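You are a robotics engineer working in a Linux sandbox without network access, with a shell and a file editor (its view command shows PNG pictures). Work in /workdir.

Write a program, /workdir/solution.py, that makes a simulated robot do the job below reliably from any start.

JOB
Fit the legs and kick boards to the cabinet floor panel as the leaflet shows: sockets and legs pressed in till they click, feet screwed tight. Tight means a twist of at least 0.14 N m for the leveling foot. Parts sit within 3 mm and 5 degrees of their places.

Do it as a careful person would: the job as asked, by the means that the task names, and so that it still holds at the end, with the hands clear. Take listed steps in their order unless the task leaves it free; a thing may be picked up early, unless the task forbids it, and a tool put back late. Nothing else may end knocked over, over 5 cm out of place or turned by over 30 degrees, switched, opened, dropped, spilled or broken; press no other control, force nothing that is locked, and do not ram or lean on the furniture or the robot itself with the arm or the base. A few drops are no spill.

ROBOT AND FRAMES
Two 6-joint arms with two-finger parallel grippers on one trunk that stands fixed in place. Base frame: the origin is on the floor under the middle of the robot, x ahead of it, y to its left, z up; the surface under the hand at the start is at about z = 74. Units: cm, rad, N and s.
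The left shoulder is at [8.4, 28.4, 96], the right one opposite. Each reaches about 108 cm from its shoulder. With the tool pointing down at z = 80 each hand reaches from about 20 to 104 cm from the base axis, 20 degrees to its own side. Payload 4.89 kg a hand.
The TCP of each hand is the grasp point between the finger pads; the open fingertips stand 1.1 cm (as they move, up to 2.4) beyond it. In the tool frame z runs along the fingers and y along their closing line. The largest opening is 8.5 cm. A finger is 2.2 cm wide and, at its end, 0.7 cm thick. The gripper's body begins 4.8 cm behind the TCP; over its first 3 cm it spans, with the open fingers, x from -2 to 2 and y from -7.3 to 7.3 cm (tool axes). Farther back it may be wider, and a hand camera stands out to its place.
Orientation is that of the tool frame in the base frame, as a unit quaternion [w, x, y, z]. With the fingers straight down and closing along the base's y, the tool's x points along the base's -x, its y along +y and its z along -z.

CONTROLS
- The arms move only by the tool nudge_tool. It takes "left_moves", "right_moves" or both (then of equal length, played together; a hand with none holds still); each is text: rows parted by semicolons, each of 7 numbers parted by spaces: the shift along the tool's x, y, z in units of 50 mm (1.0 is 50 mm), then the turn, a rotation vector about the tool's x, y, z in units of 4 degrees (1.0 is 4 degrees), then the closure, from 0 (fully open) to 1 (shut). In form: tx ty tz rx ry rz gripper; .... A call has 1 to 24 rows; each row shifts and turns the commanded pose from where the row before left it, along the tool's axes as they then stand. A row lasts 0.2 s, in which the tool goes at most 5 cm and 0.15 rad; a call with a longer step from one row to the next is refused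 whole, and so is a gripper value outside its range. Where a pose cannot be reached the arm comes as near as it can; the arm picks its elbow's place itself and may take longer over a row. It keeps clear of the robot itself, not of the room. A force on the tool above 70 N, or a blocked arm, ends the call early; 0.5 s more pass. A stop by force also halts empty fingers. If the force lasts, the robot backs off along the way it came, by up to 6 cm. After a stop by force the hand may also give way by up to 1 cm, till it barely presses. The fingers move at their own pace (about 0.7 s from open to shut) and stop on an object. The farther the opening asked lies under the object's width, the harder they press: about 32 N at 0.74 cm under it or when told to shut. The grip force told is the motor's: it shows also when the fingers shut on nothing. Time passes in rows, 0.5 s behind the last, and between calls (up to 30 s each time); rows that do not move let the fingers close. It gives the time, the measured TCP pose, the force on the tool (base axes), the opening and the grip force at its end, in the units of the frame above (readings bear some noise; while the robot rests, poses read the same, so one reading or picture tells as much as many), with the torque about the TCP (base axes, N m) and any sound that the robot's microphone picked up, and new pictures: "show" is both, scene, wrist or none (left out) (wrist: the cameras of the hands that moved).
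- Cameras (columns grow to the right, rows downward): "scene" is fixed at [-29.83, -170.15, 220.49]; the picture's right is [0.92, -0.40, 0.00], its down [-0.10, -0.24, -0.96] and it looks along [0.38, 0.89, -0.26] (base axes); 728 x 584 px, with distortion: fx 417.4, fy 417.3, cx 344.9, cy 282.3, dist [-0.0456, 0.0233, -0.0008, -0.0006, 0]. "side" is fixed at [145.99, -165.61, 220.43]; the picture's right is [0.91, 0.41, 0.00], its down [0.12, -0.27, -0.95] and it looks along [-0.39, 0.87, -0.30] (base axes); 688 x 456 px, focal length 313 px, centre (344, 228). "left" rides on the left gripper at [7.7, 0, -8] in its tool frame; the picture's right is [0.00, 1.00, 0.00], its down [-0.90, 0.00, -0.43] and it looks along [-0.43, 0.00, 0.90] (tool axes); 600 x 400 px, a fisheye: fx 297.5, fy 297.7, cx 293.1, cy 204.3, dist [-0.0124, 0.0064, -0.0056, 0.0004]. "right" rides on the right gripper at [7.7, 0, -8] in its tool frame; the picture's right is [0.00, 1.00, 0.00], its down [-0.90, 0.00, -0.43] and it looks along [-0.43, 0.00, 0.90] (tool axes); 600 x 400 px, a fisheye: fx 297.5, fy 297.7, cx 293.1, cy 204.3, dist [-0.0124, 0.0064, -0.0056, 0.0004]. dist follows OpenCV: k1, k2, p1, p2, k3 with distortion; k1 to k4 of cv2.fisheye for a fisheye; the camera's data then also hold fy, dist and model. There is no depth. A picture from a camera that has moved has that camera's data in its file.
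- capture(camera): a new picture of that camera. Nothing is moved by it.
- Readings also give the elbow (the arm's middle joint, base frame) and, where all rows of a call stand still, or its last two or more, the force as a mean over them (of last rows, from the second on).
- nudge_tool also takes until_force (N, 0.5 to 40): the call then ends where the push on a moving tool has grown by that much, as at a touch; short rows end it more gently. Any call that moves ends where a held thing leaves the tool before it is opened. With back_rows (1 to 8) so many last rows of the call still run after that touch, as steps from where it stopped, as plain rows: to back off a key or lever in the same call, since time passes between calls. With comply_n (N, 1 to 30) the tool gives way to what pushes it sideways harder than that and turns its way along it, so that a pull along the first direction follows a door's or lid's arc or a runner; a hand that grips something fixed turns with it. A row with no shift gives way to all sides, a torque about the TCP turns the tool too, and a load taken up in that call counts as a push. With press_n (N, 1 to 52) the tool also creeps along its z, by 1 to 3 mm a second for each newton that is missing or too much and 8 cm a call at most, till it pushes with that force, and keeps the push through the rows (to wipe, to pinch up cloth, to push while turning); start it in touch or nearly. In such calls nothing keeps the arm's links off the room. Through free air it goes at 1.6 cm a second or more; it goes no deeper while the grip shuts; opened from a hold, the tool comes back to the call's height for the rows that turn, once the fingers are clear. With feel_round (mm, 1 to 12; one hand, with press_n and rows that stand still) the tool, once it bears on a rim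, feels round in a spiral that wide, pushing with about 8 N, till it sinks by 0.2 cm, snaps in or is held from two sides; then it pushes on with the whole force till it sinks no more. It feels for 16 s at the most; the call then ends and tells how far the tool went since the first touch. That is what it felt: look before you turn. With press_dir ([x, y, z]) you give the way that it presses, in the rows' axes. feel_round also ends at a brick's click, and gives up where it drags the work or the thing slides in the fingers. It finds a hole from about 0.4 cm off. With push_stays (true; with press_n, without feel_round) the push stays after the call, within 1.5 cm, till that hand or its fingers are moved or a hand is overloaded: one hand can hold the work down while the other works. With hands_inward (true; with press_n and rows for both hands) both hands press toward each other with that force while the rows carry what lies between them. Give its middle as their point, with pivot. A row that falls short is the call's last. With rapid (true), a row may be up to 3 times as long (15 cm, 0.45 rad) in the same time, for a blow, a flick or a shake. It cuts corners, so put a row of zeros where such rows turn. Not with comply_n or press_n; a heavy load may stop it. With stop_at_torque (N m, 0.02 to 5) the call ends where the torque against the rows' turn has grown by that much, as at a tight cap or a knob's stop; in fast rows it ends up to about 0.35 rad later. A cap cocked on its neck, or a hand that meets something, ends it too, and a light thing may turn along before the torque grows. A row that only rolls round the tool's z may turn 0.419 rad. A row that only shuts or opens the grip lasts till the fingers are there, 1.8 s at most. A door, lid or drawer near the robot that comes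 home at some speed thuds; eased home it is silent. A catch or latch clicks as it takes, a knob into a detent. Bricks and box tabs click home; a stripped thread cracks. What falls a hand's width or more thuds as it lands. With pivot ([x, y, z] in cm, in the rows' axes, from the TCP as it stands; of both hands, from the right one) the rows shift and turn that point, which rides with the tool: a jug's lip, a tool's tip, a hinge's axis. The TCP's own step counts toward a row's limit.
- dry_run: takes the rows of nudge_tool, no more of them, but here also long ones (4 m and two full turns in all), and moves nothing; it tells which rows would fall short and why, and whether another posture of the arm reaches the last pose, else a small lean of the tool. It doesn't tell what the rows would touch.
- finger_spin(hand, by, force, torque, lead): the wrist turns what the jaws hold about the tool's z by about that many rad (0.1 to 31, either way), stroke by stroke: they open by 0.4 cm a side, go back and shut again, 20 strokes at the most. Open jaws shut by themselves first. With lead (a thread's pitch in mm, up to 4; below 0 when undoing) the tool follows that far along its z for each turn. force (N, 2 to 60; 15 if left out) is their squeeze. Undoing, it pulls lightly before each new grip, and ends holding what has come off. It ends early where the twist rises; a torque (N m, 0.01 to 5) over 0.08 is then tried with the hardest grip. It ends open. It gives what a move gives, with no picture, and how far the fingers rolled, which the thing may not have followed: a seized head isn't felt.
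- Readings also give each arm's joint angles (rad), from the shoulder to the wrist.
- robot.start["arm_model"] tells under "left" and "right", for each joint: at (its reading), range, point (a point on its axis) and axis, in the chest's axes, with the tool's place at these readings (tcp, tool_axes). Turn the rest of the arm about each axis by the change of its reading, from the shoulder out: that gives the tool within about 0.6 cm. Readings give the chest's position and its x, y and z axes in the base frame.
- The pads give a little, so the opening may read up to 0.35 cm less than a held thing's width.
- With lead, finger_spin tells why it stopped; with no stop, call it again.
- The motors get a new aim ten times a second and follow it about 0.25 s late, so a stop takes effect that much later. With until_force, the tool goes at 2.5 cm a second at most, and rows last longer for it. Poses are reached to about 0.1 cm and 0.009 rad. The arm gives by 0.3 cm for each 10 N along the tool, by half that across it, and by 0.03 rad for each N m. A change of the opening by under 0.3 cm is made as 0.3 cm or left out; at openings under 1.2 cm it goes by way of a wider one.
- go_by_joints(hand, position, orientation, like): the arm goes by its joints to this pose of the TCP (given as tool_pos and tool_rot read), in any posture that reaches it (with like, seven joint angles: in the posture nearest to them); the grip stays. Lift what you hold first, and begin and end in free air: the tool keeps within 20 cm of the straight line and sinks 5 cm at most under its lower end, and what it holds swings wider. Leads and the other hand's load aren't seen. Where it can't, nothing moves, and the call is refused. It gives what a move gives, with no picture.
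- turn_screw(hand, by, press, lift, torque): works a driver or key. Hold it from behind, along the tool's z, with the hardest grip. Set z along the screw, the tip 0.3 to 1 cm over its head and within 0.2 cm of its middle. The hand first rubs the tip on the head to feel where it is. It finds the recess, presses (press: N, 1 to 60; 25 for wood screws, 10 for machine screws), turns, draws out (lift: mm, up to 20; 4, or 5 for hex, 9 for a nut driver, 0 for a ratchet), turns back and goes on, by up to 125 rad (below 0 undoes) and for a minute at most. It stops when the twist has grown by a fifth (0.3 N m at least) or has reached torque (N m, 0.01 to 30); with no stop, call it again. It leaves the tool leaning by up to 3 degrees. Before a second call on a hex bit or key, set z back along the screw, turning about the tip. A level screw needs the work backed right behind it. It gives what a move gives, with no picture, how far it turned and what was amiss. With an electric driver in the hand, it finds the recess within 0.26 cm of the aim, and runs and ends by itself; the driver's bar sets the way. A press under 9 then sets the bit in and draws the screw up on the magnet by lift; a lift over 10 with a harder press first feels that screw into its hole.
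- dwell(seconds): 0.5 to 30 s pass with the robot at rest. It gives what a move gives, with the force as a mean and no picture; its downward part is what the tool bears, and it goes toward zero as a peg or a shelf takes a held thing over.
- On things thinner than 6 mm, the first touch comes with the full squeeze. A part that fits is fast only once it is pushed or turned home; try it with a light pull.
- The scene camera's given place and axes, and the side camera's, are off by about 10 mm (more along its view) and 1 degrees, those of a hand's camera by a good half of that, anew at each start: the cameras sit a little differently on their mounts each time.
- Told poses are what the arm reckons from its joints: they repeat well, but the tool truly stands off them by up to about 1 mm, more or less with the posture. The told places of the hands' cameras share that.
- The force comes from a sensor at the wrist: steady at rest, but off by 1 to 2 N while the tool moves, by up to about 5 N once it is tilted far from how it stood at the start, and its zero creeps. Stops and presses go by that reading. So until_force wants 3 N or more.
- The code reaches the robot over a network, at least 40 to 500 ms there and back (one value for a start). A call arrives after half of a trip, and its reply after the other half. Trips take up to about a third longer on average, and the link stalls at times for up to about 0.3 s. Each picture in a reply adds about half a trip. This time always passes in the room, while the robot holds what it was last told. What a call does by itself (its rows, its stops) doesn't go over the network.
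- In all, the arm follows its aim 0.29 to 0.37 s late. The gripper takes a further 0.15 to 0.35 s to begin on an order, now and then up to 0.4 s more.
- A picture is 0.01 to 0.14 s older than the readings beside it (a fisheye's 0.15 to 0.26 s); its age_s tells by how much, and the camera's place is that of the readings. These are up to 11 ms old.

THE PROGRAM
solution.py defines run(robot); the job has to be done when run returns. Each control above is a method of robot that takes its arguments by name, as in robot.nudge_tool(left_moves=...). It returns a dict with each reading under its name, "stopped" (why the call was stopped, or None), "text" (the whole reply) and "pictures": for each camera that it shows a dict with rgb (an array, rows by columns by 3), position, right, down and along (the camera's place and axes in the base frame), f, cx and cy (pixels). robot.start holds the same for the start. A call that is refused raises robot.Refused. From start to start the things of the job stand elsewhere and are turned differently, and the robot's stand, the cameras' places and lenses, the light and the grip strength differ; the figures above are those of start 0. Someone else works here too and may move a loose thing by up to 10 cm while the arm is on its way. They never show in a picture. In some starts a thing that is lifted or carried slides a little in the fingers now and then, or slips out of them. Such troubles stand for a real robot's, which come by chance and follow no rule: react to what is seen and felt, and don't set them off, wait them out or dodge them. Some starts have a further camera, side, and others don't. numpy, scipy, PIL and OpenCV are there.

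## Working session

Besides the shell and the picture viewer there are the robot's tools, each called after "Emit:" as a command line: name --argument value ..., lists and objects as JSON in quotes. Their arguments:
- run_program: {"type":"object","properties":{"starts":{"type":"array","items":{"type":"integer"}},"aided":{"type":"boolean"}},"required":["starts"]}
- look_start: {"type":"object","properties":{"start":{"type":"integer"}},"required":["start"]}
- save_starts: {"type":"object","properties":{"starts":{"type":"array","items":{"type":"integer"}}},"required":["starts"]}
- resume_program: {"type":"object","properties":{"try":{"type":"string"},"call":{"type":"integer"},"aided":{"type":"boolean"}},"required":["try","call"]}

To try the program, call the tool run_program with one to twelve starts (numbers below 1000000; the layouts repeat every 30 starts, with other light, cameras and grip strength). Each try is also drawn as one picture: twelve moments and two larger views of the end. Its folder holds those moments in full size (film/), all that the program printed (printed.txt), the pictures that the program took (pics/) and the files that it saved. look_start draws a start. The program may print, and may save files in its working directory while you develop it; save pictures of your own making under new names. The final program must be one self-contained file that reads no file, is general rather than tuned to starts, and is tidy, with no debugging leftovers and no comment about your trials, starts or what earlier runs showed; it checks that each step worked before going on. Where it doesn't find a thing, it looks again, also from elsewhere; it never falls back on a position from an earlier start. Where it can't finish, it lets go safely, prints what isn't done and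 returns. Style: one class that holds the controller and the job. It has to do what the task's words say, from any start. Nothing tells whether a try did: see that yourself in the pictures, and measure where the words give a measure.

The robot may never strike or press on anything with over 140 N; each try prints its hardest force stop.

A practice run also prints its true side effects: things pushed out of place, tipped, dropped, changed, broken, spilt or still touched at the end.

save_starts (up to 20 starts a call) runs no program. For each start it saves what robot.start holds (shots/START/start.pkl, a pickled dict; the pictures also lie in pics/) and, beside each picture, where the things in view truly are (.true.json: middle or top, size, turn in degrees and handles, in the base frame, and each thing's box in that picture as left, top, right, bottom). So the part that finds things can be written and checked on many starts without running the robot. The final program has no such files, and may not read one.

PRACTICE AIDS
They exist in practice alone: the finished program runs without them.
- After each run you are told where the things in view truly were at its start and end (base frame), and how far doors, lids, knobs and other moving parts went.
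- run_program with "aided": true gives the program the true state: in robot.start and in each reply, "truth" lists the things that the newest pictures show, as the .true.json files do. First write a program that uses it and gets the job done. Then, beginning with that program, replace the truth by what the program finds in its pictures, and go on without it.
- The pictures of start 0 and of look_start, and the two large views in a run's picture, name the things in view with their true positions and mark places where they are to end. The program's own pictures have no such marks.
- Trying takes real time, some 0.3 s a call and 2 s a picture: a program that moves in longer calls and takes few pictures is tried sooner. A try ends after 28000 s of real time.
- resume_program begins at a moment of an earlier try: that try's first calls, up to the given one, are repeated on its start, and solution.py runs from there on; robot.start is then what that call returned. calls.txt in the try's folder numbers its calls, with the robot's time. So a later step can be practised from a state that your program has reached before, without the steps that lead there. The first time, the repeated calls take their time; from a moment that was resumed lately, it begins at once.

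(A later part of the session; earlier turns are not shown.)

```bash
cd /workdir; cat dev/job/f_plan.py dev/job/c_parts.py dev/job/b_solids.py
```

```text
# --------------------------------------------------------------------------------- grasps

CAMERA, CAMERA_AIM = np.array([7.7, 0, -8]), unit(np.array([-0.22, 0, 0.975]))
LEANS = [sign * float(angle) for angle in (10, 20, 30, 40, 50, 60, 70, 90, 110, 135) for sign in (1, -1)] + [0.0]
ARM_RADIUS, STAND_OFF, LIFT = 6.5, 7.0, 4.0
NO_LOAD = np.zeros((0, 4))


def ball_room(solids, centres, radii):
    """The least distance (up to 3 cm) of each row of balls from the solids."""
    room = np.full(centres.shape[:-1], 3.0)
    radii = np.broadcast_to(radii, room.shape)
    low, high = (bound(centres.reshape(-1, 3), 0) for bound in (np.min, np.max))
    for solid in solids:
        middle, extent = solid.pose[:3, 3], np.abs(solid.pose[:3, :3]) @ solid.half + 3
        if (np.abs(np.clip(middle, low, high) - middle) < extent + ARM_RADIUS).all():
            near = np.logical_and.reduce([np.abs(centres[..., i] - middle[i]) < radii + extent[i] for i in range(3)])
            room[near] = np.minimum(room[near], clearance([solid], centres[near]) - radii[near])
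    return room.min(-1)


def make_grips(shape, contacts, depths, makeshift=((), (), ())):
    """Tool poses in a shape's axes that grip it, at all leans about the closing line.

    A contact is a pose between the pads (y along the closing line), the width there, and the
    cost of fitting the part from that grip. A depth is how far the fingertips reach past it.
    The makeshift contacts, depths and leans only get a part out of a tight place, or turn it over.
    """
    holds = [(*contact, depth, 0.8 * (max(depths) - depth), tilt)
             for contact, depth, tilt in product(contacts, depths, LEANS)]
    holds += [(*contact, np.inf, depth, 10 - 6 * depth, sign * tilt)
              for contact, depth, tilt, sign in product(*makeshift, (1.0, -1.0))]
    grips = []
    for contact, width, unhandy, depth, shallow, tilt in holds:
        pose = contact @ turn(Y, tilt) @ DOWN @ shift(0, 0, depth - fingertip(width))
        balls = hand_balls(width + 0.5)
        centres = place(pose @ shift(0, 0, -np.array([0, 1.5, 3])), balls[:, :3])
        if ball_room(shape.solids, centres, balls[:, 3] + 0.5 * (balls[:, 3] > 1)).min() > 0.1:
            camera_aside = np.hypot(*(place(pose, CAMERA[None])[0] - contact[:3, 3])[:2])
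            grips.append((pose, width, shallow, unhandy + 3 * np.exp(-(camera_aside / 4) ** 2)))
    return Record(**dict(zip(("poses", "widths", "shallow", "unhandy"), map(np.array, zip(*grips)))))


def both_ways(contacts):
    return [(pose @ turn(Z, flip), *rest) for pose, *rest in contacts for flip in (0.0, 180.0)]


def board_grips(board):
    middle = board.rings[:, 0].mean()
    edge = [(shift(middle, 0, 2.2) @ turn(Z, flip) @ shift(-aside, 0, 0), 1.2, unhandy)
            for flip in (0.0, 180.0) for aside, unhandy in ((2, 0), (0, 0.5))]
    rings = both_ways([(frame(ring + 0.45 * Z) @ turn(Z, 90.0), 4.1, np.inf) for ring in board.rings])
    return make_grips(board, edge + rings, (1.2,))


ACROSS, FROM_BELOW = (70, 90, 110), (90, 110, 125, 140, 155)
SOCKET.grips = make_grips(SOCKET, [(shift(0, 0, 1.1), 4.1, 0)], (0.6, 0.9, 1.2),
                          ([(shift(0, 0, -0.55), 5.4)], (0.8, 0.4), FROM_BELOW))
FOOT.grips = make_grips(FOOT, [(shift(0, 0, 1.1), 4.82, 0)], (0.3, 0.6, 0.9),
                        ([(shift(0, 0, -1.2), 1.6)], (0.6, 0.3), FROM_BELOW))
LEG.grips = make_grips(
    LEG, [(shift(0, 0, 2.4), 3.16, 0), (shift(0, 0, 0.5), 3.16, 0.3)], (0.7, 1.1, 1.8),
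    ([(shift(0, 0, z) @ turn(Z, roll), 3.16) for z in (0, -3.3, 3.3) for roll in (0.0, 7.5)],
     (0.7, 0.3, -0.1, -0.4), ACROSS))
FRONT_BOARD.grips, SIDE_BOARD.grips = board_grips(FRONT_BOARD), board_grips(SIDE_BOARD)
CONNECTOR.grips = make_grips(
    CONNECTOR, both_ways(
        [(shift(0, 0.6, 2.6), 3.1, 0), (shift(0.8, 0.6, 2.6), 3.1, 1),
         (shift(0.6, 0, 2.6) @ turn(Z, 90.0), 3.1, 0), (shift(0.6, 0.8, 2.6) @ turn(Z, 90.0), 3.1, 1),
         (shift(0.6, 0.6, 2.6) @ turn(Z, 45.0), 4.38, 4)]), (0.5, 1.0),
    (both_ways([(shift(0.6, 0.6, z) @ turn(Z, roll + askew), max(width, 3.55) if askew else width)
                for z, askew in ((0, 0), (3.3, 0), (1.5, 14), (1.5, -14))
                for roll, width in ((0.0, 3.1), (90.0, 3.1), (45.0, 4.3))]), (0.7, 0.0), ACROSS))


def load_balls(held):
    """Small balls, in the tool's axes, on the edges of what the hand holds."""
    points = place(held.pose, held.shape.points[thinned(held.shape.points, 1.2)])
    return np.c_[points, np.full(len(points), 0.2)]


def nearest_twin(shape, goal, pose):
    """The pose that is the same as the goal for this shape, and takes the least turning."""
    if shape.round:
        axis = np.cross(pose[:3, 2], goal[:3, 2])
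        angle = np.degrees(np.arctan2(np.linalg.norm(axis), pose[:3, 2] @ goal[:3, 2]))
        return frame(goal[:3, 3], (turn(unit(axis), angle) @ pose)[:3, :3])
    return min(goal @ shape.twins, key=lambda twin: apart(twin, pose)[1])


# ------------------------------------------------------------------------------- planning

GIVE = np.array([0.015, 0.015, 0.03])
VIEW_TURNS = (turn(turn(Z, np.arange(0, 360, 15.0))[:, None, :3, 1], np.arange(0, 55, 9.0))[:, :, None]
              @ LEG.twins @ DOWN).reshape(-1, 4, 4)


def pressing(tool, force):
    """The pose to command so that the springy arm bears straight down with this force at tool."""
    return moved(tool, tool[..., :3, :3] @ (GIVE * tool[2, :3]) * -force)


def leeway(hand, tools, gap, scene, load=NO_LOAD):
    """For each tool pose: the room to the ground, the room to other things, and the joints' slack."""
    arm, balls = solve_arm(hand, tools), np.r_[hand_balls(gap), load]
    centres = np.concatenate([place(tools, balls[:, :3]), arm.balls], -2)
    radii = np.r_[balls[:, 3] + 0.4 * (balls[:, 3] > 1), np.full(arm.balls.shape[-2], ARM_RADIUS)]
    return np.stack([ball_room(scene.ground, centres, radii), ball_room(scene.things, centres, radii),
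                     arm.slack], -1)


def posture_costs(hand, tools):
    """A cost for leaning the tool; infinite where it is out of reach."""
    tilt = lean(-tools[..., :3, 2])
    return np.where((solve_arm(hand, tools).slack > 0.05) & (tilt < 72), (tilt / 32) ** 2, np.inf)


def handling_costs(hand, tools, width, opening, rise, scene):
    """A cost for taking or leaving a thing at each tool pose, where it rises or sinks so far."""
    costs = posture_costs(hand, tools)
    good = np.isfinite(costs)
    if good.any():
        empty = tools[good, None] @ shift(0, 0, -np.array([0, 1.5, 3.5, STAND_OFF]))
        laden = raised(tools[good, None], np.array([0, 1.5, rise / 2, rise]))
        ground_room, room, slack = np.minimum(leeway(hand, empty, opening, scene).min(1),
                                              leeway(hand, laden, width, scene).min(1)).T
        narrow = 6 * np.maximum(0.9 - room, 0) ** 2 + 25 * np.maximum(0.3 - slack, 0) ** 2
        costs[good] += np.where((ground_room > 0.08) & (room > 0.15) & (slack > 0.05), narrow, np.inf)
    for snag in scene.snags:
        costs += 4 * (np.linalg.norm((tools - snag) * (4, 4, 4, 1), axis=(1, 2)) < 3)
    return costs


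def roll_costs(hand, before, after):
    """A small cost for the wrist's roll between each pair of tool poses."""
    rolls = [solve_arm(hand, tools).angles[:, 3] for tools in (before, after)]
    return 0.08 * np.abs(rolls[0][:, None] - rolls[1])


def least_costs(hand, shape, poses):
    """For each pose of a shape and each of its grips, the least cost of the arm's posture."""
    tools = shape.twins[:, None] @ shape.grips.poses
    return np.array([posture_costs(hand, pose @ tools).min(0) for pose in poses])


def plan_transfer(hand, now, thing, target, scene, margin, limit):
    """The cheapest grip, with the tool poses for taking a thing and leaving it at one of the
    target's poses; None if all cost more than the limit."""
    shape, grips, best = thing.shape, thing.shape.grips, None
    grip_costs = grips.shallow + (grips.unhandy if target.final else 0)
    bounds = (grip_costs + least_costs(hand, shape, thing.pose[None])[0]
              + (least_costs(hand, shape, target.poses) + target.costs[:, None]).min(0))
    goals = (target.poses[:, None] @ shape.twins).reshape(-1, 4, 4)
    for index in np.argsort(bounds):
        if bounds[index] > limit - 0.2:
            break
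        picks, puts = thing.pose @ shape.twins @ grips.poses[index], goals @ grips.poses[index]
        sizes = grips.widths[index], grips.widths[index] + margin
        pick_costs = handling_costs(hand, picks, *sizes, LIFT, scene) + roll_costs(hand, now[None], picks)[0]
        if pick_costs.min() + grip_costs[index] < limit:
            put_costs = handling_costs(hand, puts, *sizes, target.rise, scene)
            if shape is FOOT and target.final:
                put_costs += 12 / max(np.isfinite(put_costs).sum(), 0.5)
            costs = (grip_costs[index] + pick_costs[:, None] + roll_costs(hand, picks, puts)
                     + put_costs + np.repeat(target.costs, len(shape.twins)))
            pick, put = np.unravel_index(costs.argmin(), costs.shape)
            if costs[pick, put] < limit:
                limit = costs[pick, put]
                best = Record(hand=hand, thing=thing, cost=limit, pick=picks[pick], final=target.final,
                              goal=puts[put] @ inverse(picks[pick]) @ thing.pose, width=sizes[0], opening=sizes[1])
    return best


def resting_places(shape, fixtures, scene):
    """Poses in which a shape can be put down on the panel or the rack, clear of other things."""
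    spots = {"panel": list(product((0, 5), (0, -4, 4))), "rack": list(product((0, -9, 9), (4, 9)))}
    poses = []
    for fixture, rest in product(fixtures, shape.rests[:shape.steady]):
        half = fixture.shape.solids[0].half
        yaws = np.zeros(1) if shape.round and rest[2, 2] > 0.99 else np.arange(0, 360, 45.0)
        for x, y in spots.get(fixture.shape.name, ()):
            placed = shift(x, y, half[2]) @ turn(Z, yaws) @ rest
            points = place(placed, shape.body[:120])
            supported = ((np.abs(points[..., :2]) < half[:2]).all(-1) | (points[..., 2] > half[2] + 2)).all(-1)
            free = ball_room(scene.things, place(fixture.pose, points), 0) > 1.2
            poses += list(fixture.pose @ placed[supported & free])
    return np.array(poses).reshape(-1, 4, 4)


def sweep(hand, start, end):
    """Poses along a straight line, with the wrist's angles changing evenly."""
    angles = solve_arm(hand, np.array([start, end])).angles

    def poses(count):
        share = np.linspace(0, 1, count + 1)[:, None]
        return frame(start[:3, 3] + share * (end - start)[:3, 3],
                     wrist_rotation(hand, angles[0] + share * (angles[1] - angles[0])))

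    probe = poses(8)
    length, degrees = 8 * np.max([apart(*pair) for pair in zip(probe, probe[1:])], 0)
    return poses(int(np.ceil(max(length / 4, degrees / 7.6, 1))))[1:]


def plan_route(hand, start, end, gap, scene, load):
    """Three stretches (up, across, down) that lead from start to end clear of everything, or None."""
    wanted = np.array([1.0, 1.3, 0.0])
    at_ends = np.minimum(leeway(hand, np.array([start, end]), gap, scene, load) - [0.15, 0.15, 0.02], wanted)
    axis = PAN_AXIS[:2] * [1, SIDE[hand]]
    for rise, radius in sorted(product((0, 2.5, 5, 8, 12, 17, 24), (120, 92, 84, 76, 66)),
                               key=lambda pair: pair[0] + max(100 - pair[1], 0) / 2):
        corners = []
        for pose in (start, end):
            out = pose[:2, 3] - axis
            height = max(pose[2, 3], min(start[2, 3], end[2, 3]) + rise)
            corners.append(frame([*(axis + out * min(1, radius / np.linalg.norm(out))), height], pose[:3, :3]))
        stretches = between(start, corners[0], 2), sweep(hand, *corners), between(corners[1], end, 2)
        if all((leeway(hand, poses, gap, scene, load) >= least).all()
               for poses, least in zip(stretches, (at_ends[0], np.r_[wanted[:2], at_ends[:, 2].min()], at_ends[1]))):
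            return stretches
    return None


def plan_view(hand, target, distance, azimuth, slant, lowest, gap, scene, load):
    """The tool pose, no lower than lowest, that best shows a point from about that direction."""
    wish = turn(Z, float(azimuth))
    back = -VIEW_TURNS[:, :3, :3] @ CAMERA_AIM
    tools = moved(VIEW_TURNS, target + distance * back - VIEW_TURNS[:, :3, :3] @ CAMERA)
    tools = moved(tools, back * (np.maximum(lowest - tools[:, 2, 3], 0) / back[:, 2])[:, None])
    off = np.degrees(np.arccos(np.clip(back @ (wish @ turn(Y, float(slant)))[:3, 2], -1, 1)))
    costs = ((off / 10) ** 2 + 3 * (1 - tools[:, :3, 0] @ wish[:3, 0]) + posture_costs(hand, tools) / 2
             + 20 * hidden(scene.things, target + 3 * back, target + distance * back))
    for batch in np.array_split(np.argsort(costs)[:np.isfinite(costs).sum()], 30):
        if len(batch):
            free = (leeway(hand, tools[batch], gap, scene, load) > [2, 2, 0.12]).all(-1)
            if free.any():
                return tools[batch][free][0]
    return None


# ---------------------------------------------------------------------------------- parts

TABLE = 74.0

# Ranges of log colour relative to the panel's wood: green, red less green, blue less green.
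WOOD = [((-0.9, -0.04, -0.35), (0.4, 0.22, 0.08))]
BLUE = [((-1.3, -1.2, 0.5), (0.0, -0.35, 1.3))]
GREEN = [((-1.9, -0.35, -0.55), (0.3, -0.09, 0.3)), ((-1.9, -0.1, -0.55), (-0.7, 0.0, -0.05))]
BLACK = [((-5.0, -0.3, -0.2), (-1.75, 0.3, 0.6))]
GREY = [((-1.5, -0.16, 0.05), (0.1, 0.06, 0.42))]
METAL = [((-1.9, -0.15, -0.25), (0.5, 0.2, 0.45))]
PAPER = [((-0.4, -0.14, 0.1), (0.5, 0.02, 0.42))]

CELLS = np.array(list(product(range(-5, 6), repeat=3)), float)


def make_shape(name, solids, paint, spots, rests, step=0.3, marks=(), steady=2, **more):
    """A solid model with its edges, its colour at some inner spots, and the ways it can rest.

    A rest is a turn, with which it lies on its lowest point, or a pose above the ground.
    It may be put down in the first few rests, the steady ones.
    """
    shape = Record(name=name, solids=solids, paints=[(paint, np.array(spots, float)), *marks], steady=steady, **more)
    shape.points, shape.along, shape.normal = edge_samples(solids, step)
    shape.size = np.linalg.norm(shape.points, axis=1).max()
    shape.body = shape.points[np.hypot(*shape.points.T[:2]) > 1]
    shape.round = all(solid.round for solid in solids)
    shape.twins = turn(Z, np.arange(0, 360, 15.0) if shape.round else np.zeros(1))
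    shape.rests = [rest if rest[2, 3] else moved(rest, -place(rest, shape.points)[:, 2].min() * Z)
                   for rest in rests]
    shell = np.flatnonzero(np.abs(np.linalg.norm(CELLS, axis=1) - 5) < 0.9)
    shape.sights = np.zeros((len(CELLS), 64), int)
    for cell, seen in zip(shell, in_sight(shape, 30 * unit(CELLS[shell]))):
        apparent = np.cross(shape.points[seen], unit(CELLS[cell]))
        shape.sights[cell] = np.resize(np.flatnonzero(seen)[thinned(apparent, 0.5)], 64)
    return shape


def tipped(*degrees):
    return [turn(Y, float(angle)) for angle in degrees]


def board_shape(name, length, ring_places, ring_heights, tipping):
    solids = [box((-length / 2, length / 2), (-0.6, 0.6), (-4.08, 4.08))]
    for x in ring_places:
        solids += [rod(2.05, ring_heights, 1.66, (x, 3.8)), box((x - 1.1, x + 1.1), (0.6, 2), ring_heights)]
    rings = np.array([(x, 3.8, ring_heights[0]) for x in ring_places])
    return make_shape(name, solids, GREEN, [(x, 0, z) for x in (0, -10, 10) for z in (0, 3)],
                      [turn(X, angle) for angle in (0.0, tipping, 90.0)], rings=rings)


HOLES = np.array([(-8.5, -9.5, 0.9), (-8.5, 9.5, 0.9), (8.5, -9.5, 0.9), (8.5, 9.5, 0.9)])
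PANEL = make_shape(
    "panel", [box((-14, 14), (-15, 15), (-0.9, 0.9)), box((-9.67, -7.33), (-4.97, 4.97), (0.9, 0.92))]
    + [rod(0.7, (0.9, 0.92), at=hole[:2]) for hole in HOLES],
    WOOD, [(x, y, 0.9) for x in (0, -12, 12) for y in (-6, 13, -13)], tipped(0), 0.25,
    marks=[(BLUE, np.array([(-8.5, y, 0.9) for y in (-3.8, 0, 3.8)]))])
TRAY = make_shape("tray", [box((-14.5, 14.5), (-12.5, 12.5), (-1.2, 1.2))], WOOD,
                  [(x, y, 1.2) for x in (5, -5, 13.5, -13.5) for y in (4.2, -4.2)], tipped(0), 0.3)
RACK = make_shape(
    "rack", [box((-15.5, 15.5), (-13, 13), (-0.6, 0.6))]
    + [box((x - 1.2, x + 1.2), (y - 0.4, y + 0.4), (0.6, 3.1))
       for x in (-3.5, 3.5) for y in (-1.1, -3.3, -9.9, -12.1)],
    WOOD, [(x, y, 0.6) for x in (0, -14, 14) for y in (3, 11.5, -7)], tipped(0), 0.3)
LEAFLET = make_shape("leaflet", [box((-12, 30), (-21, 21), (-0.2, 0))], PAPER,
                     [(x, y, 0) for x in (0, -10.5, 8) for y in (5, -19, 19)], tipped(-62), 0.3)
SOCKET = make_shape(
    "socket", [rod(2.7, (-0.7, -0.4)), rod(2.05, (-0.4, 1.78), 1.65), rod(0.62, (-1.9, -0.7))],
    BLACK, [(0, 0, 0.3), (1.3, 0, 0.3), (-1.3, 0, 0.3), (0, 1.3, 0.3), (0, -1.3, 0.3)],
    [*tipped(31, 106, 180), shift(0, 0, 0.7)], 0.25)
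LEG = make_shape("leg", [rod(1.58, (-4.22, 2)), rod(1.58, (2, 4.22), 0.9)],
                 GREY, [(0, 0, 0), (0, 0, 2), (0, 0, -2.5)], tipped(0, 90, 180))
FOOT = make_shape(
    "foot", [rod(2.41, (0.4, 1.65)), rod(2.25, (1.65, 1.85)), rod(0.75, (-1.9, 0.4))],
    BLACK, [(0, 0, 1), (1.5, 0, 1), (-1.5, 0, 1), (0, 1.5, 1), (0, -1.5, 1)],
    [*tipped(54, 90, 0, 180), shift(0, 0, 0.1)], 0.25)
FRONT_BOARD = board_shape("front board", 26.85, (-8.165, 10.835), (-1.15, -0.23), -30.0)
SIDE_BOARD = board_shape("side board", 24.85, (-9.86, 7.14), (0.76, 1.65), -43.0)
CONNECTOR = make_shape(
    "connector", [box((-0.95, 0.95), (-0.95, 0.95), (-4.08, 4.08))]
    + [box(*sides[::order], (-4.08, 4.08)) for order in (1, -1)
       for sides in (((0.95, 2.15), (0.66, 0.95)), ((0.95, 2.15), (-0.95, -0.66)))],
    METAL, [(0, 0, 0), (0, 0, 2.8), (0, 0, -2.8)],
    tipped(0) + [turn(Y, tilt) @ turn(Z, roll) for tilt, roll in
                 [(90.0, 0.0), (90.0, 180.0), (90.0, -45.0), *product([52.0], [0.0, 90.0, 180.0, 270.0])]],
    steady=4)
CONNECTOR.twins = turn(unit(X + Y), np.array([0.0, 180.0]))


# --------------------------------------------------------------------------------- solids

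def box(x, y, z):
    low, high = np.array([x, y, z], float).T
    return Record(pose=frame((low + high) / 2), half=(high - low) / 2, round=False, bore=0)


def rod(radius, z, bore=0, at=(0, 0)):
    return Record(pose=shift(*at, np.mean(z)), half=np.array([radius, radius, np.ptp(z) / 2]),
                  round=True, bore=bore)


def posed(solids, pose):
    return [Record(**{**vars(solid), "pose": pose @ solid.pose}) for solid in solids]


def local(solid, points):
    return (points - solid.pose[:3, 3]) @ solid.pose[:3, :3]


def clearance(solids, points):
    """Signed distance from each point to the nearest solid."""
    nearest = np.full(points.shape[:-1], 99.0)
    for solid in solids:
        p = local(solid, points)
        over = np.abs(p) - solid.half
        if solid.round:
            radius = np.hypot(p[..., 0], p[..., 1])
            side = np.maximum(radius - solid.half[0], (solid.bore or -99) - radius)
            over = np.stack([side, over[..., 2]], -1)
        distance = np.linalg.norm(np.maximum(over, 0), axis=-1) + np.minimum(over.max(-1), 0)
        nearest = np.minimum(nearest, distance)
    return nearest


def hidden(solids, points, eyes, shrink=0.03):
    """Whether a solid lies between each point and the eye."""
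    blocked = np.zeros(np.broadcast_shapes(points.shape, eyes.shape)[:-1], bool)
    for solid in solids:
        p = local(solid, points)
        ray = local(solid, eyes) - p + 1e-9
        half = solid.half - shrink
        if half.min() <= 0:
            continue
        middle, width = -p / ray, np.abs(half / ray)
        enter, leave = np.maximum((middle - width).max(-1), 0), np.minimum((middle + width).min(-1), 1)
        if solid.round:
            speed = (ray[..., :2] ** 2).sum(-1)
            middle = -(p[..., :2] * ray[..., :2]).sum(-1) / speed
            miss = (p[..., :2] ** 2).sum(-1) - middle ** 2 * speed
            outer, inner = (np.sqrt(np.maximum(radius ** 2 - miss, 0) / speed)
                            for radius in (half[0], solid.bore and solid.bore + shrink))
            enter, leave = np.maximum(enter, middle - outer), np.minimum(leave, middle + outer)
            leave = np.where((enter >= middle - inner) & (leave <= middle + inner), -1, leave)
        blocked |= enter < leave
    return blocked


def edge_samples(solids, step):
    """Points on convex edges and on round walls: place, direction, and the wall's normal."""
    rows = []
    for solid in solids:
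        def spread(axis):
            count = int(np.ceil(2 * solid.half[axis] ** 0.6 / step))
            return ((np.arange(count) + 0.5) / count * 2 - 1) * solid.half[axis]

        found = []
        if solid.round:
            for radius in filter(None, (solid.half[0], solid.bore)):
                for out in turn(Z, np.linspace(0, 360, max(12, int(6.3 * radius / step)), False))[:, :3, 0]:
                    found += [(radius * out + z * Z, np.cross(Z, out), 0 * Z)
                              for z in (-solid.half[2], solid.half[2])]
            for out in turn(Z, np.arange(0, 360, 7.5))[:, :3, 0]:
                found += [(solid.half[0] * out + z * Z, Z, out) for z in spread(2)]
        else:
            for axis, a, b in product(range(3), (-1, 1), (-1, 1)):
                along = np.eye(3)[axis]
                corner = np.roll([0, a, b], axis) * solid.half
                found += [(corner + t * along, along, 0 * Z) for t in spread(axis)]
        found = np.array(found) @ solid.pose[:3, :3].T
        found[:, 0] += solid.pose[:3, 3]
        rows.append(found)
    points, along, normal = np.random.default_rng(0).permutation(np.concatenate(rows)).swapaxes(0, 1)
    first = unit(np.cross(along, [0.31, 0.57, 0.76]))
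    angles = np.linspace(0.1, 0.1 + 2 * np.pi, 16, False)[:, None, None]
    ring = points + 0.008 * (np.cos(angles) * first + np.sin(angles) * np.cross(along, first))
    filled = (clearance(solids, ring) < 0).mean(0)
    keep = filled < np.where(normal.any(-1), 0.6, 0.35)
    return points[keep], along[keep], normal[keep]


def in_sight(shape, eyes):
    """Which of a shape's edge samples show from each eye (given in the shape's axes)."""
    facing = (unit(eyes[:, None] - shape.points) * shape.normal).sum(-1)
    seen = np.abs(facing) < 0.066
    eye, sample = np.nonzero(seen)
    seen[eye, sample] = ~hidden(shape.solids, shape.points[sample], eyes[eye])
    return seen


def thinned(points, cell):
    """Indices of the first point in each cell."""
    return np.sort(np.unique(np.floor(points / cell), axis=0, return_index=True)[1])
```

```bash
cd /workdir; cat dev/job/a_geometry.py; cat dev/hooks.py dev/harness.py dev/top.py
```

```text
"""Fits sockets, legs, kick boards, corner connector and feet to a cabinet floor panel.

The hand cameras are calibrated on the panel's holes. Every part is then found by matching the
edges of a small solid model in several pictures. Grasps and paths are chosen with the arms'
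kinematics and the same solids, and each step is checked by sight, sound or feel.
Lengths are in cm, poses are 4 x 4 matrices in the robot's base frame.
"""
from contextlib import suppress
from itertools import product
from types import SimpleNamespace as Record

import cv2
import numpy as np
from scipy.optimize import least_squares
from scipy.spatial.transform import Rotation

X, Y, Z = np.eye(3)
SIDE = {"left": 1, "right": -1}


# ---------------------------------------------------------------------------------- poses

def unit(v):
    return v / (np.linalg.norm(v, axis=-1, keepdims=True) + 1e-12)


def frame(position=(0, 0, 0), rotation=np.eye(3)):
    """A pose, or a stack of poses, from positions and rotation matrices."""
    position, rotation = np.asarray(position, float), np.asarray(rotation, float)
    pose = np.zeros(np.broadcast_shapes(position.shape[:-1], rotation.shape[:-2]) + (4, 4))
    pose[..., :3, :3], pose[..., :3, 3], pose[..., 3, 3] = rotation, position, 1
    return pose


def shift(x, y, z):
    return frame(np.stack(np.broadcast_arrays(x, y, z), -1))


def turn(axis, degrees):
    vectors = np.radians(degrees)[..., None] * np.asarray(axis, float)
    matrices = Rotation.from_rotvec(vectors.reshape(-1, 3)).as_matrix()
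    return frame(rotation=matrices.reshape(vectors.shape + (3,)))


def inverse(pose):
    back = np.swapaxes(pose[..., :3, :3], -1, -2)
    return frame(-(back @ pose[..., :3, 3:])[..., 0], back)


def place(pose, points):
    """Points given in a pose's axes, in the outer axes."""
    return points @ np.swapaxes(pose[..., :3, :3], -1, -2) + pose[..., None, :3, 3]


def moved(pose, offset):
    """The pose shifted along the outer axes."""
    return frame(pose[..., :3, 3] + offset, pose[..., :3, :3])


def varied(pose, change):
    """The pose shifted by change[:3] and turned about its origin by change[3:] (outer axes)."""
    spin = Rotation.from_rotvec(change[..., 3:].reshape(-1, 3)).as_matrix()
    spin = spin.reshape(change.shape[:-1] + (3, 3))
    return frame(pose[..., :3, 3] + change[..., :3], spin @ pose[..., :3, :3])


def difference(start, end):
    """The change that varied() needs to bring start to end."""
    spin = Rotation.from_matrix(end[:3, :3] @ start[:3, :3].T).as_rotvec()
    return np.r_[end[:3, 3] - start[:3, 3], spin]


def apart(a, b):
    """Distance in cm and angle in degrees between two poses."""
    change = difference(a, b)
    return np.linalg.norm(change[:3]), np.degrees(np.linalg.norm(change[3:]))


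def between(start, end, step, angle=7.5):
    """Poses along the straight way from start (left out) to end."""
    length, degrees = apart(start, end)
    count = int(max(1, np.ceil(length / step), np.ceil(degrees / angle)))
    return varied(start, np.arange(1, count + 1)[:, None] / count * difference(start, end))


def raised(pose, height):
    return moved(pose, np.multiply.outer(height, Z))


def heading(vector):
    return np.degrees(np.arctan2(vector[..., 1], vector[..., 0]))


def lean(vector):
    """Degrees between a unit vector and straight up."""
    return np.degrees(np.arccos(np.clip(vector[..., 2], -1, 1)))


DOWN = turn(Y, 180.0)


# ----------------------------------------------------------------------------------- arms

PAN_AXIS = np.array([6.0, 42.0, 96.0])
UPPER_ARM, FOREARM, WRIST_ASIDE, WRIST_LINK, HAND_LENGTH = 42.5, 39.2, 13.4, 10.0, 24.2


def solve_arm(hand, tool):
    """Wrist angles (elbow up), the joints' least slack in rad, and centres of balls on the arm."""
    mirror = np.array([1, SIDE[hand], 1])
    x, z = tool[..., :3, 0] * mirror, tool[..., :3, 2] * mirror
    wrist = tool[..., :3, 3] * mirror - PAN_AXIS - HAND_LENGTH * z
    radius = np.maximum(np.hypot(wrist[..., 0], wrist[..., 1]), 20)
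    pan = np.arctan2(wrist[..., 1], wrist[..., 0]) + np.arcsin(WRIST_ASIDE / radius)
    out = np.stack([np.cos(pan), np.sin(pan), 0 * pan], -1)
    aside = np.cross(Z, out)
    link = unit(np.cross(z, aside))
    knuckle = wrist - WRIST_LINK * link
    ahead, height = (knuckle * out).sum(-1), knuckle[..., 2]
    bend = (ahead ** 2 + height ** 2 - UPPER_ARM ** 2 - FOREARM ** 2) / (2 * UPPER_ARM * FOREARM)
    elbow = np.arccos(np.clip(bend, -1, 1))
    lift = np.arctan2(ahead, height) - np.arctan2(FOREARM * np.sin(elbow),
                                                  UPPER_ARM + FOREARM * np.cos(elbow))
    pitch = np.pi / 2 - np.arctan2((link * out).sum(-1), link[..., 2])
    pitch = (pitch + np.pi) % (2 * np.pi) - np.pi
    swing = np.arccos(np.clip(-(z * aside).sum(-1), -1, 1))
    roll = np.arctan2((x * np.cross(z, link)).sum(-1), -(x * link).sum(-1))
    slack = np.min([elbow - 0.24, 2.45 - elbow, 1.15 - np.abs(swing - np.pi / 2),
                    2.95 - np.abs(roll), pitch + 1.1, 1.65 - pitch, radius / 30 - 1], 0)
    forearm_end = knuckle + 12.7 * aside
    along = np.sin(lift + elbow)[..., None] * out + np.cos(lift + elbow)[..., None] * Z
    balls = np.stack([wrist + 3 * z, wrist - 2 * z, wrist - 5 * link, knuckle, knuckle - 2 * link,
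                      knuckle + 6 * aside, forearm_end, forearm_end - 8 * along,
                      forearm_end - 16 * along], -2)
    return Record(angles=np.stack([pan, pitch, swing, roll], -1), slack=slack,
                  balls=(balls + PAN_AXIS) * mirror)


def wrist_rotation(hand, angles):
    """The tool's rotation for the pan, pitch, swing and roll that solve_arm gives."""
    pan, pitch, swing, roll = np.degrees(np.moveaxis(angles, -1, 0))
    pose = turn(Z, pan) @ turn(Y, -pitch) @ turn(X, swing - 90) @ turn(Z, roll) @ DOWN
    mirror = np.diag([1.0, SIDE[hand], 1.0])
    return mirror @ pose[..., :3, :3] @ mirror


def fingertip(gap):
    """How far the fingertips stand beyond the TCP at this opening."""
    return 2.4 - 1.3 * (gap / 8.5) ** 2.5


def hand_balls(gap):
    """Balls (x, y, z, radius in the tool's axes) that cover the hand at this opening."""
    y, tip = gap / 2, fingertip(gap)
    hinge = np.array([np.interp(gap, [0, 4.2, 8.5], values)
                      for values in ([5.6, 6.2, 6.3], [-6.2, -7.4, -8.7])])
    half = [(x, y + 0.35, tip - z, 0.35) for x in (-0.78, 0, 0.78) for z in (0.33, 1, 1.8, 2.6, 3.4)]
    half += [(x, y + 0.95, tip - z, 0.45) for x in (-0.6, 0.6) for z in (1.15, 2.1, 3.1, 4.1)]
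    for x in (-0.75, 0.75):
        half += [(x, *(np.array([y + 2.3, tip - 5.0]) * (1 - t) + hinge * t), 0.9)
                 for t in (0, 0.33, 0.66, 1)]
        half += [(x * 1.6, y + 0.8, tip - 5.1, 0.8), (x * 1.6, y / 2 + 1.2, -5.0, 0.8)]
        half += [(x, 1.2, -6.1, 1.35), (x, 2.8, -8.0, 1.4)]
    whole = [(0, 0, z, 3.9) for z in (-11.8, -14.5, -17.5)]
    whole += [(8.1, 0, -9.9, 2.1), (5.3, 0, -11.5, 1.3), (-4.3, 0, -9.3, 1.9), (-4.3, 0, -11, 1.9)]
    return np.array(half + [(x, -y, z, r) for x, y, z, r in half] + whole)
# logging subclass
LOG=open('log.txt','w',buffering=1) if os.path.basename(os.getcwd()).count('_start') else sys.stdout
def log(a,*w): print(f'[{a.robot.n:4d} {a.readings["clock"]:6.1f} {time.process_time():5.0f}]',*w,file=LOG)
def overlay(view,items,name,others=()):
    if LOG is sys.stdout: return
    im=cv2.resize((255*(view.shot[0]['rgb']/255.)**.7).astype('uint8'),None,fx=1.5,fy=1.5,interpolation=cv2.INTER_CUBIC)
    for k,(shape,pose) in enumerate(items):
        p=outline(view,shape,pose,others)[0]
        for u in (project(view,p)+.5)*1.5-.5: cv2.circle(im,(int(u[0]*16),int(u[1]*16)),14,[(255,0,0),(0,255,0),(0,255,255),(255,0,255)][k%4],-1,cv2.LINE_AA,4)
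    os.makedirs('ov',exist_ok=True); cv2.imwrite(f'ov/{name}.jpg',im[::-1,::-1,::-1])
_agreement=agreement; _outline_fit=outline_fit; SCORES=[]
def outline_fit(*a,**k):
    r=_outline_fit(*a,**k); SCORES.append(r); return r
def agreement(*a,**k):
    r=_agreement(*a,**k); SCORES[-1]=r; return r
def near_truth(a,shape,pose):
    key={'panel':'panel','front board':'front','side board':'side','connector':'connector','leg':'cabinet leg','socket':'socket','foot':'foot'}.get(shape.name)
    T=[t for t in a.robot.__dict__.get('seen',[]) if key and key in t['name']]
    if not T: return ''
    c=place(pose,np.array([{'front board':[0,2.62,0],'side board':[0,2.62,0],'connector':[.6,.6,0]}.get(shape.name,[0,0,0.])]))[0]
    t=min(T,key=lambda t:np.linalg.norm(c-t['centre'])); return f"| truth d {c-t['centre']} yaw {t['yaw']} tilt {t['tilt']}"
class Dev(Assembler):
    verbose=0
    def state(s,tag=''): log(s,tag,s.hand[0],'p',s.tool()[:3,3],'F',s.reading('contact_force'),'T',s.reading('wrist_torque'),'gap',s.reading('finger_gap'),(s.readings['stopped'] or '').replace('the force on the tool changed by as much as was asked','force').replace('the commanded pose now lies on the row','')[8:70])
    def follow(s,poses,settle=2,**stops):
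        before=s.sounds
        try: r=super().follow(poses,settle,**stops)
        except RuntimeError: s.state('  LOST'); raise
        if s.sounds!=before: log(s,'  sound',s.sounds[len(before):])
        if (getattr(s,'verbose',0) or not r) and not getattr(s,'quiet',0): s.state('  row'+(' STOP' if not r else '')+f' err {np.array(apart(s.tool(),poses[-1]))}')
        return r
    def look(s): s.lastview=super().look(); return s.lastview
    def find_panel(s): super().find_panel(); log(s,'panel',pstr(s.panel.pose),round(s.panel.score,2),near_truth(s,PANEL,s.panel.pose))
    def calibrate_camera(s):
        r=super().calibrate_camera(); c=s.cameras[s.hand]; d=difference(np.eye(4),c.correction); log(s,'cal',s.hand,len(r),d[:3],np.degrees(d[3:]),c.wood,pstr(s.panel.pose)); return r
    def survey(s,*a,**k):
        super().survey(*a,**k); log(s,'survey',s.hand,' '.join(f'{n}:{t.score:.2f}' for n,t in s.fixed.items()))
        for t in s.loose:
            if (t.shape.name in('socket','foot'))==(s.hand=='left'): log(s,'     ',t.shape.name,pstr(t.pose),round(t.score,2))
    def inspect(s,t):
        p=t.pose; super().inspect(t); log(s,'inspect',t.shape.name,pstr(t.pose),round(t.score,2),'moved',np.array(apart(p,t.pose)),near_truth(s,t.shape,t.pose)); overlay(s.lastview,[(t.shape,t.pose)],f'{s.robot.n:04d}_inspect')
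    def choose(s,spot):
        t=time.process_time(); p=super().choose(spot)
        if p:
            g=inverse(p.thing.pose)@p.pick
            log(s,'plan',p.hand,p.thing.shape.name,pstr(p.thing.pose),f'cost {p.cost:.1f} final {p.final} open {p.opening:.1f} lean {lean(-p.pick[:3,2]):.0f}->{lean(-(p.goal@g)[:3,2]):.0f} cam {place(g,CAMERA[None])[0]} tcp {g[:3,3]} goal {p.goal[:3,3]} ({time.process_time()-t:.1f}s)')
        return p
    def take(s,plan):
        p=plan.thing.pose; n=len(SCORES); s.lastview=None
        try: r=super().take(plan); return r
        finally:
            if s.lastview: log(s,'take',pstr(plan.thing.pose),'moved',np.array(apart(p,plan.thing.pose)),'score',np.array(SCORES[n:]),'gap',s.reading('finger_gap'),s.reading('grasp_force'),'F',s.reading('contact_force'),near_truth(s,plan.thing.shape,plan.thing.pose)); overlay(s.lastview,[(plan.thing.shape,plan.thing.pose)],f'{s.robot.n:04d}_take')
    def sight_held(s,view):
        p=s.held.pose; n=len(SCORES)
        try: return super().sight_held(view)
        finally: d=difference(p,s.held.pose); log(s,'  held d',d[:3],np.degrees(d[3:]),'score',np.array(SCORES[n:]),near_truth(s,s.held.shape,s.tool()@s.held.pose))
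    def sight_panel(s,views,wide=False):
        p=s.panel.pose; r=super().sight_panel(views,wide); d=difference(p,s.panel.pose); log(s,'  panel d',d[:3],np.degrees(d[3:]),f'score {SCORES[-1]:.2f}',near_truth(s,PANEL,s.panel.pose))
        if views: overlay(views[-1],[(s.assembly(),s.panel.pose)]+([(s.held.shape,s.tool()@s.held.pose)] if s.held else []),f'{s.robot.n:04d}_aim')
        return r
    def sight_part(s,spot,views):
        n=len(SCORES); r=super().sight_part(spot,views); log(s,'  part',spot.shape.name,r,round(max(SCORES[n:]),2),pstr(inverse(spot.pose)@spot.part) if r else ''); return r
    def boards_offset(s,*a): r=super().boards_offset(*a); log(s,'  boards offset',r); return r
    def enter(s,spot,goal):
        s.verbose=0; r=super().enter(spot,goal); log(s,'enter',r,f'{s.height_above(goal)-spot.entry:.2f}','lined',s.lined); return r
    def secure(s,spot,seat): s.seat=seat; r=super().secure(spot,seat); log(s,'secure',r); return r
    def aim_by_sight(s,*a): s.verbose=0; return super().aim_by_sight(*a)
    def screw_in(s,*a): r=super().screw_in(*a); log(s,'screwed',r); return r
    def tighten(s,spot,axis,zero):
        s.verbose=0; tw=[s.twist(axis)-zero]; f=s.follow
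        def g(*a,**k): r=f(*a,**k); tw.append(s.twist(axis)-zero); return r
        s.follow=g
        try: r=super().tighten(spot,axis,zero)
        finally: del s.follow
        log(s,'  tighten',r,np.array(tw)); return r
    def stroke(s,spot,axis,near):
        s.verbose=0; r=super().stroke(spot,axis,near); s.state(f'  stroke {near} sank {r:.2f}'); return r
    def find_parts(s,*a):
        n=len(s.loose); super().find_parts(*a)
        if s.surveyed:
            for t in s.loose[n:]: log(s,'   found',t.shape.name,pstr(t.pose),round(t.score,2))
    def find_missing(s,*a):
        super().find_missing(*a); log(s,'missing',{k.name:s.missing(k) for k in (SOCKET,LEG,FOOT,FRONT_BOARD,SIDE_BOARD,CONNECTOR) if s.missing(k)})
    def push_home(s,*a): r=super().push_home(*a); log(s,'  pushed',r); return r
    def let_go(s):
        if s.held and s.held.entered: log(s,f'  release at {s.height_above(s.seat):.2f}')
        s.verbose=0; super().let_go()
    def save(s,name):
        if LOG is not sys.stdout: Pk(open(f'st_{s.robot.n:04d}_{name}.pkl','wb')).dump({k:v for k,v in s.__dict__.items() if k not in('robot','lastview')})
    def fit(s,spot):
        log(s,'=====',spot.shape.name,spot.pose[:2,3]); s.verbose=0; s.save(spot.shape.name.replace(' ',''))
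        super().fit(spot)
    def work(s,n):
        if n>=int(os.environ.get('MAXT',6)): raise KeyboardInterrupt('too many troubles')
        try: super().work(n)
        except (RuntimeError,s.robot.Refused) as e: log(s,'TROUBLE',e); s.verbose=0; raise
    def line_up(s,goal):
        v=s.verbose; s.verbose=0; r=super().line_up(goal); s.verbose=v
        d=difference(goal,s.tool()@s.held.pose); s.lined=f'{d[:3]} {np.degrees(d[3:])}'
        return r
    def sink(s,depth,force,step=.1):
        v=s.verbose; s.verbose=0; s.quiet=1; r=super().sink(depth,force,step); s.verbose=v; s.quiet=0
        s.state(f'  sink {depth:.2f} {force} '+('free' if r else 'stop')); return r
def dev_run(robot):
    a=Dev(Proxy(robot))
    try: a.do_job(); log(a,'DONE',[s.done for s in a.spots].count(True))
    except BaseException: log(a,traceback.format_exc()); print(traceback.format_exc()[-600:])
"""dev harness: runs the job pieces with logging. Everything is recorded for offline replay."""
import os
os.environ['OMP_NUM_THREADS']='1'; os.environ['OPENBLAS_NUM_THREADS']='1'
import glob, pickle, sys, time, traceback, gzip
_src=os.environ.get('JOBDIR','/workdir/dev/job')
for _f in sorted(glob.glob(_src+'/[a-z]_*.py')): exec(compile(open(_f).read(),os.path.basename(_f),'exec'))
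cv2.setNumThreads(1)
np.set_printoptions(precision=2,suppress=True,linewidth=200)
SHAPES={k.name:k for k in (PANEL,TRAY,RACK,LEAFLET,SOCKET,LEG,FOOT,FRONT_BOARD,SIDE_BOARD,CONNECTOR)}
class Proxy:
    def __init__(s,robot): s.r=robot; s.start=robot.start; s.Refused=robot.Refused; s.n=0; s.f=open('calls.pkl','wb'); s.truth={}; pickle.dump(('start',{},{k:v for k,v in robot.start.items() if k!='pictures'}),s.f)
    def __getattr__(s,name):
        def call(**kw):
            r=getattr(s.r,name)(**kw); s.n+=1; pickle.dump((name,kw,r),s.f); s.f.flush()
            if r.get('truth'): s.seen=r['truth']
            return r
        return call
class Replay:
    class Refused(Exception): pass
    def __init__(s,d):
        s.f=open(d+'/calls.pkl','rb'); s.start=pickle.load(s.f)[2]; s.n=0; s.seen=[]
    def __getattr__(s,name):
        def call(**kw):
            try: n,k,r=pickle.load(s.f)
            except EOFError: raise SystemExit('end of record')
            s.n+=1
            if n!=name: raise SystemExit(f'diverged at {s.n}: {name} vs {n}')
            if r.get('truth'): s.seen=r['truth']
            return r
        return call
def pstr(p): return f'{p[:3,3]} tilt {lean(p[:3,2]):.1f} az {heading(p[:3,2] if lean(p[:3,2])>8 else p[:3,0]):.1f}'
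class Pk(pickle.Pickler):
    def persistent_id(s,o): return o.name if type(o) is Record and getattr(o,'name',None) in SHAPES and o is SHAPES[o.name] else None
class Upk(pickle.Unpickler):
    def persistent_load(s,n): return SHAPES[n]
def load_state(path,robot=None):
    a=Assembler.__new__(Assembler); a.__dict__.update(Upk(open(path,'rb')).load()); a.robot=robot; return a
exec(open('/workdir/dev/hooks.py').read())
import sys; sys.path.insert(0,'/workdir/dev')
from harness import *
def topview(a,box=(52,112,-66,16),k=8,extra=()):
    xs=np.arange(box[1],box[0],-1/k); ys=np.arange(box[3],box[2],-1/k)
    P=np.stack(np.meshgrid(xs,ys,indexing='ij'),-1)
    H=np.full(P.shape[:2],74.)
    for s in a.solids():
        ext=np.abs(s.pose[:3,:3])@s.half; c=s.pose[:3,3]
        m=(np.abs(P-c[:2])<ext[:2]).all(-1)
        if not m.any(): continue
        zs=np.arange(c[2]-ext[2],min(c[2]+ext[2],90)+.01,.1)
        for z in zs:
            ins=clearance([s],np.c_[P[m],np.full(m.sum(),z)])<0.03
            h=H[m]; h[ins]=np.maximum(h[ins],z); H[m]=h
    im=cv2.applyColorMap(np.clip((H-74)/11*255,0,255).astype('uint8'),cv2.COLORMAP_TURBO)
    for p,r in extra: cv2.circle(im,(int((box[3]-p[1])*k),int((box[1]-p[0])*k)),int(r*k),(255,255,255),1)
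    return im
def records(d):
    f=open(d+'/calls.pkl','rb')
    while True:
        try: yield pickle.load(f)
        except EOFError: return
def views_of(d,a,lo,hi,hand=None):
    last=None; out=[]
    for n,(name,kw,r) in enumerate(records(d)):
        if n>hi: break
        if name!='capture': last=r
        elif n>=lo and hand in(None,kw['camera']):
            a.hand=kw['camera']; a.readings=last; v=a.view(r['pictures'][a.hand],a.tool(),float(a.reading('finger_gap'))); v.n=n; out.append(v)
    return out
if __name__=='__main__':
    L=[topview(load_state(f)) for f in sys.argv[1:]]
    while len(L)%2: L.append(L[0]*0)
    cv2.imwrite('/workdir/view/a.png',np.vstack([np.hstack(L[i:i+2]) for i in range(0,len(L),2)]))
```

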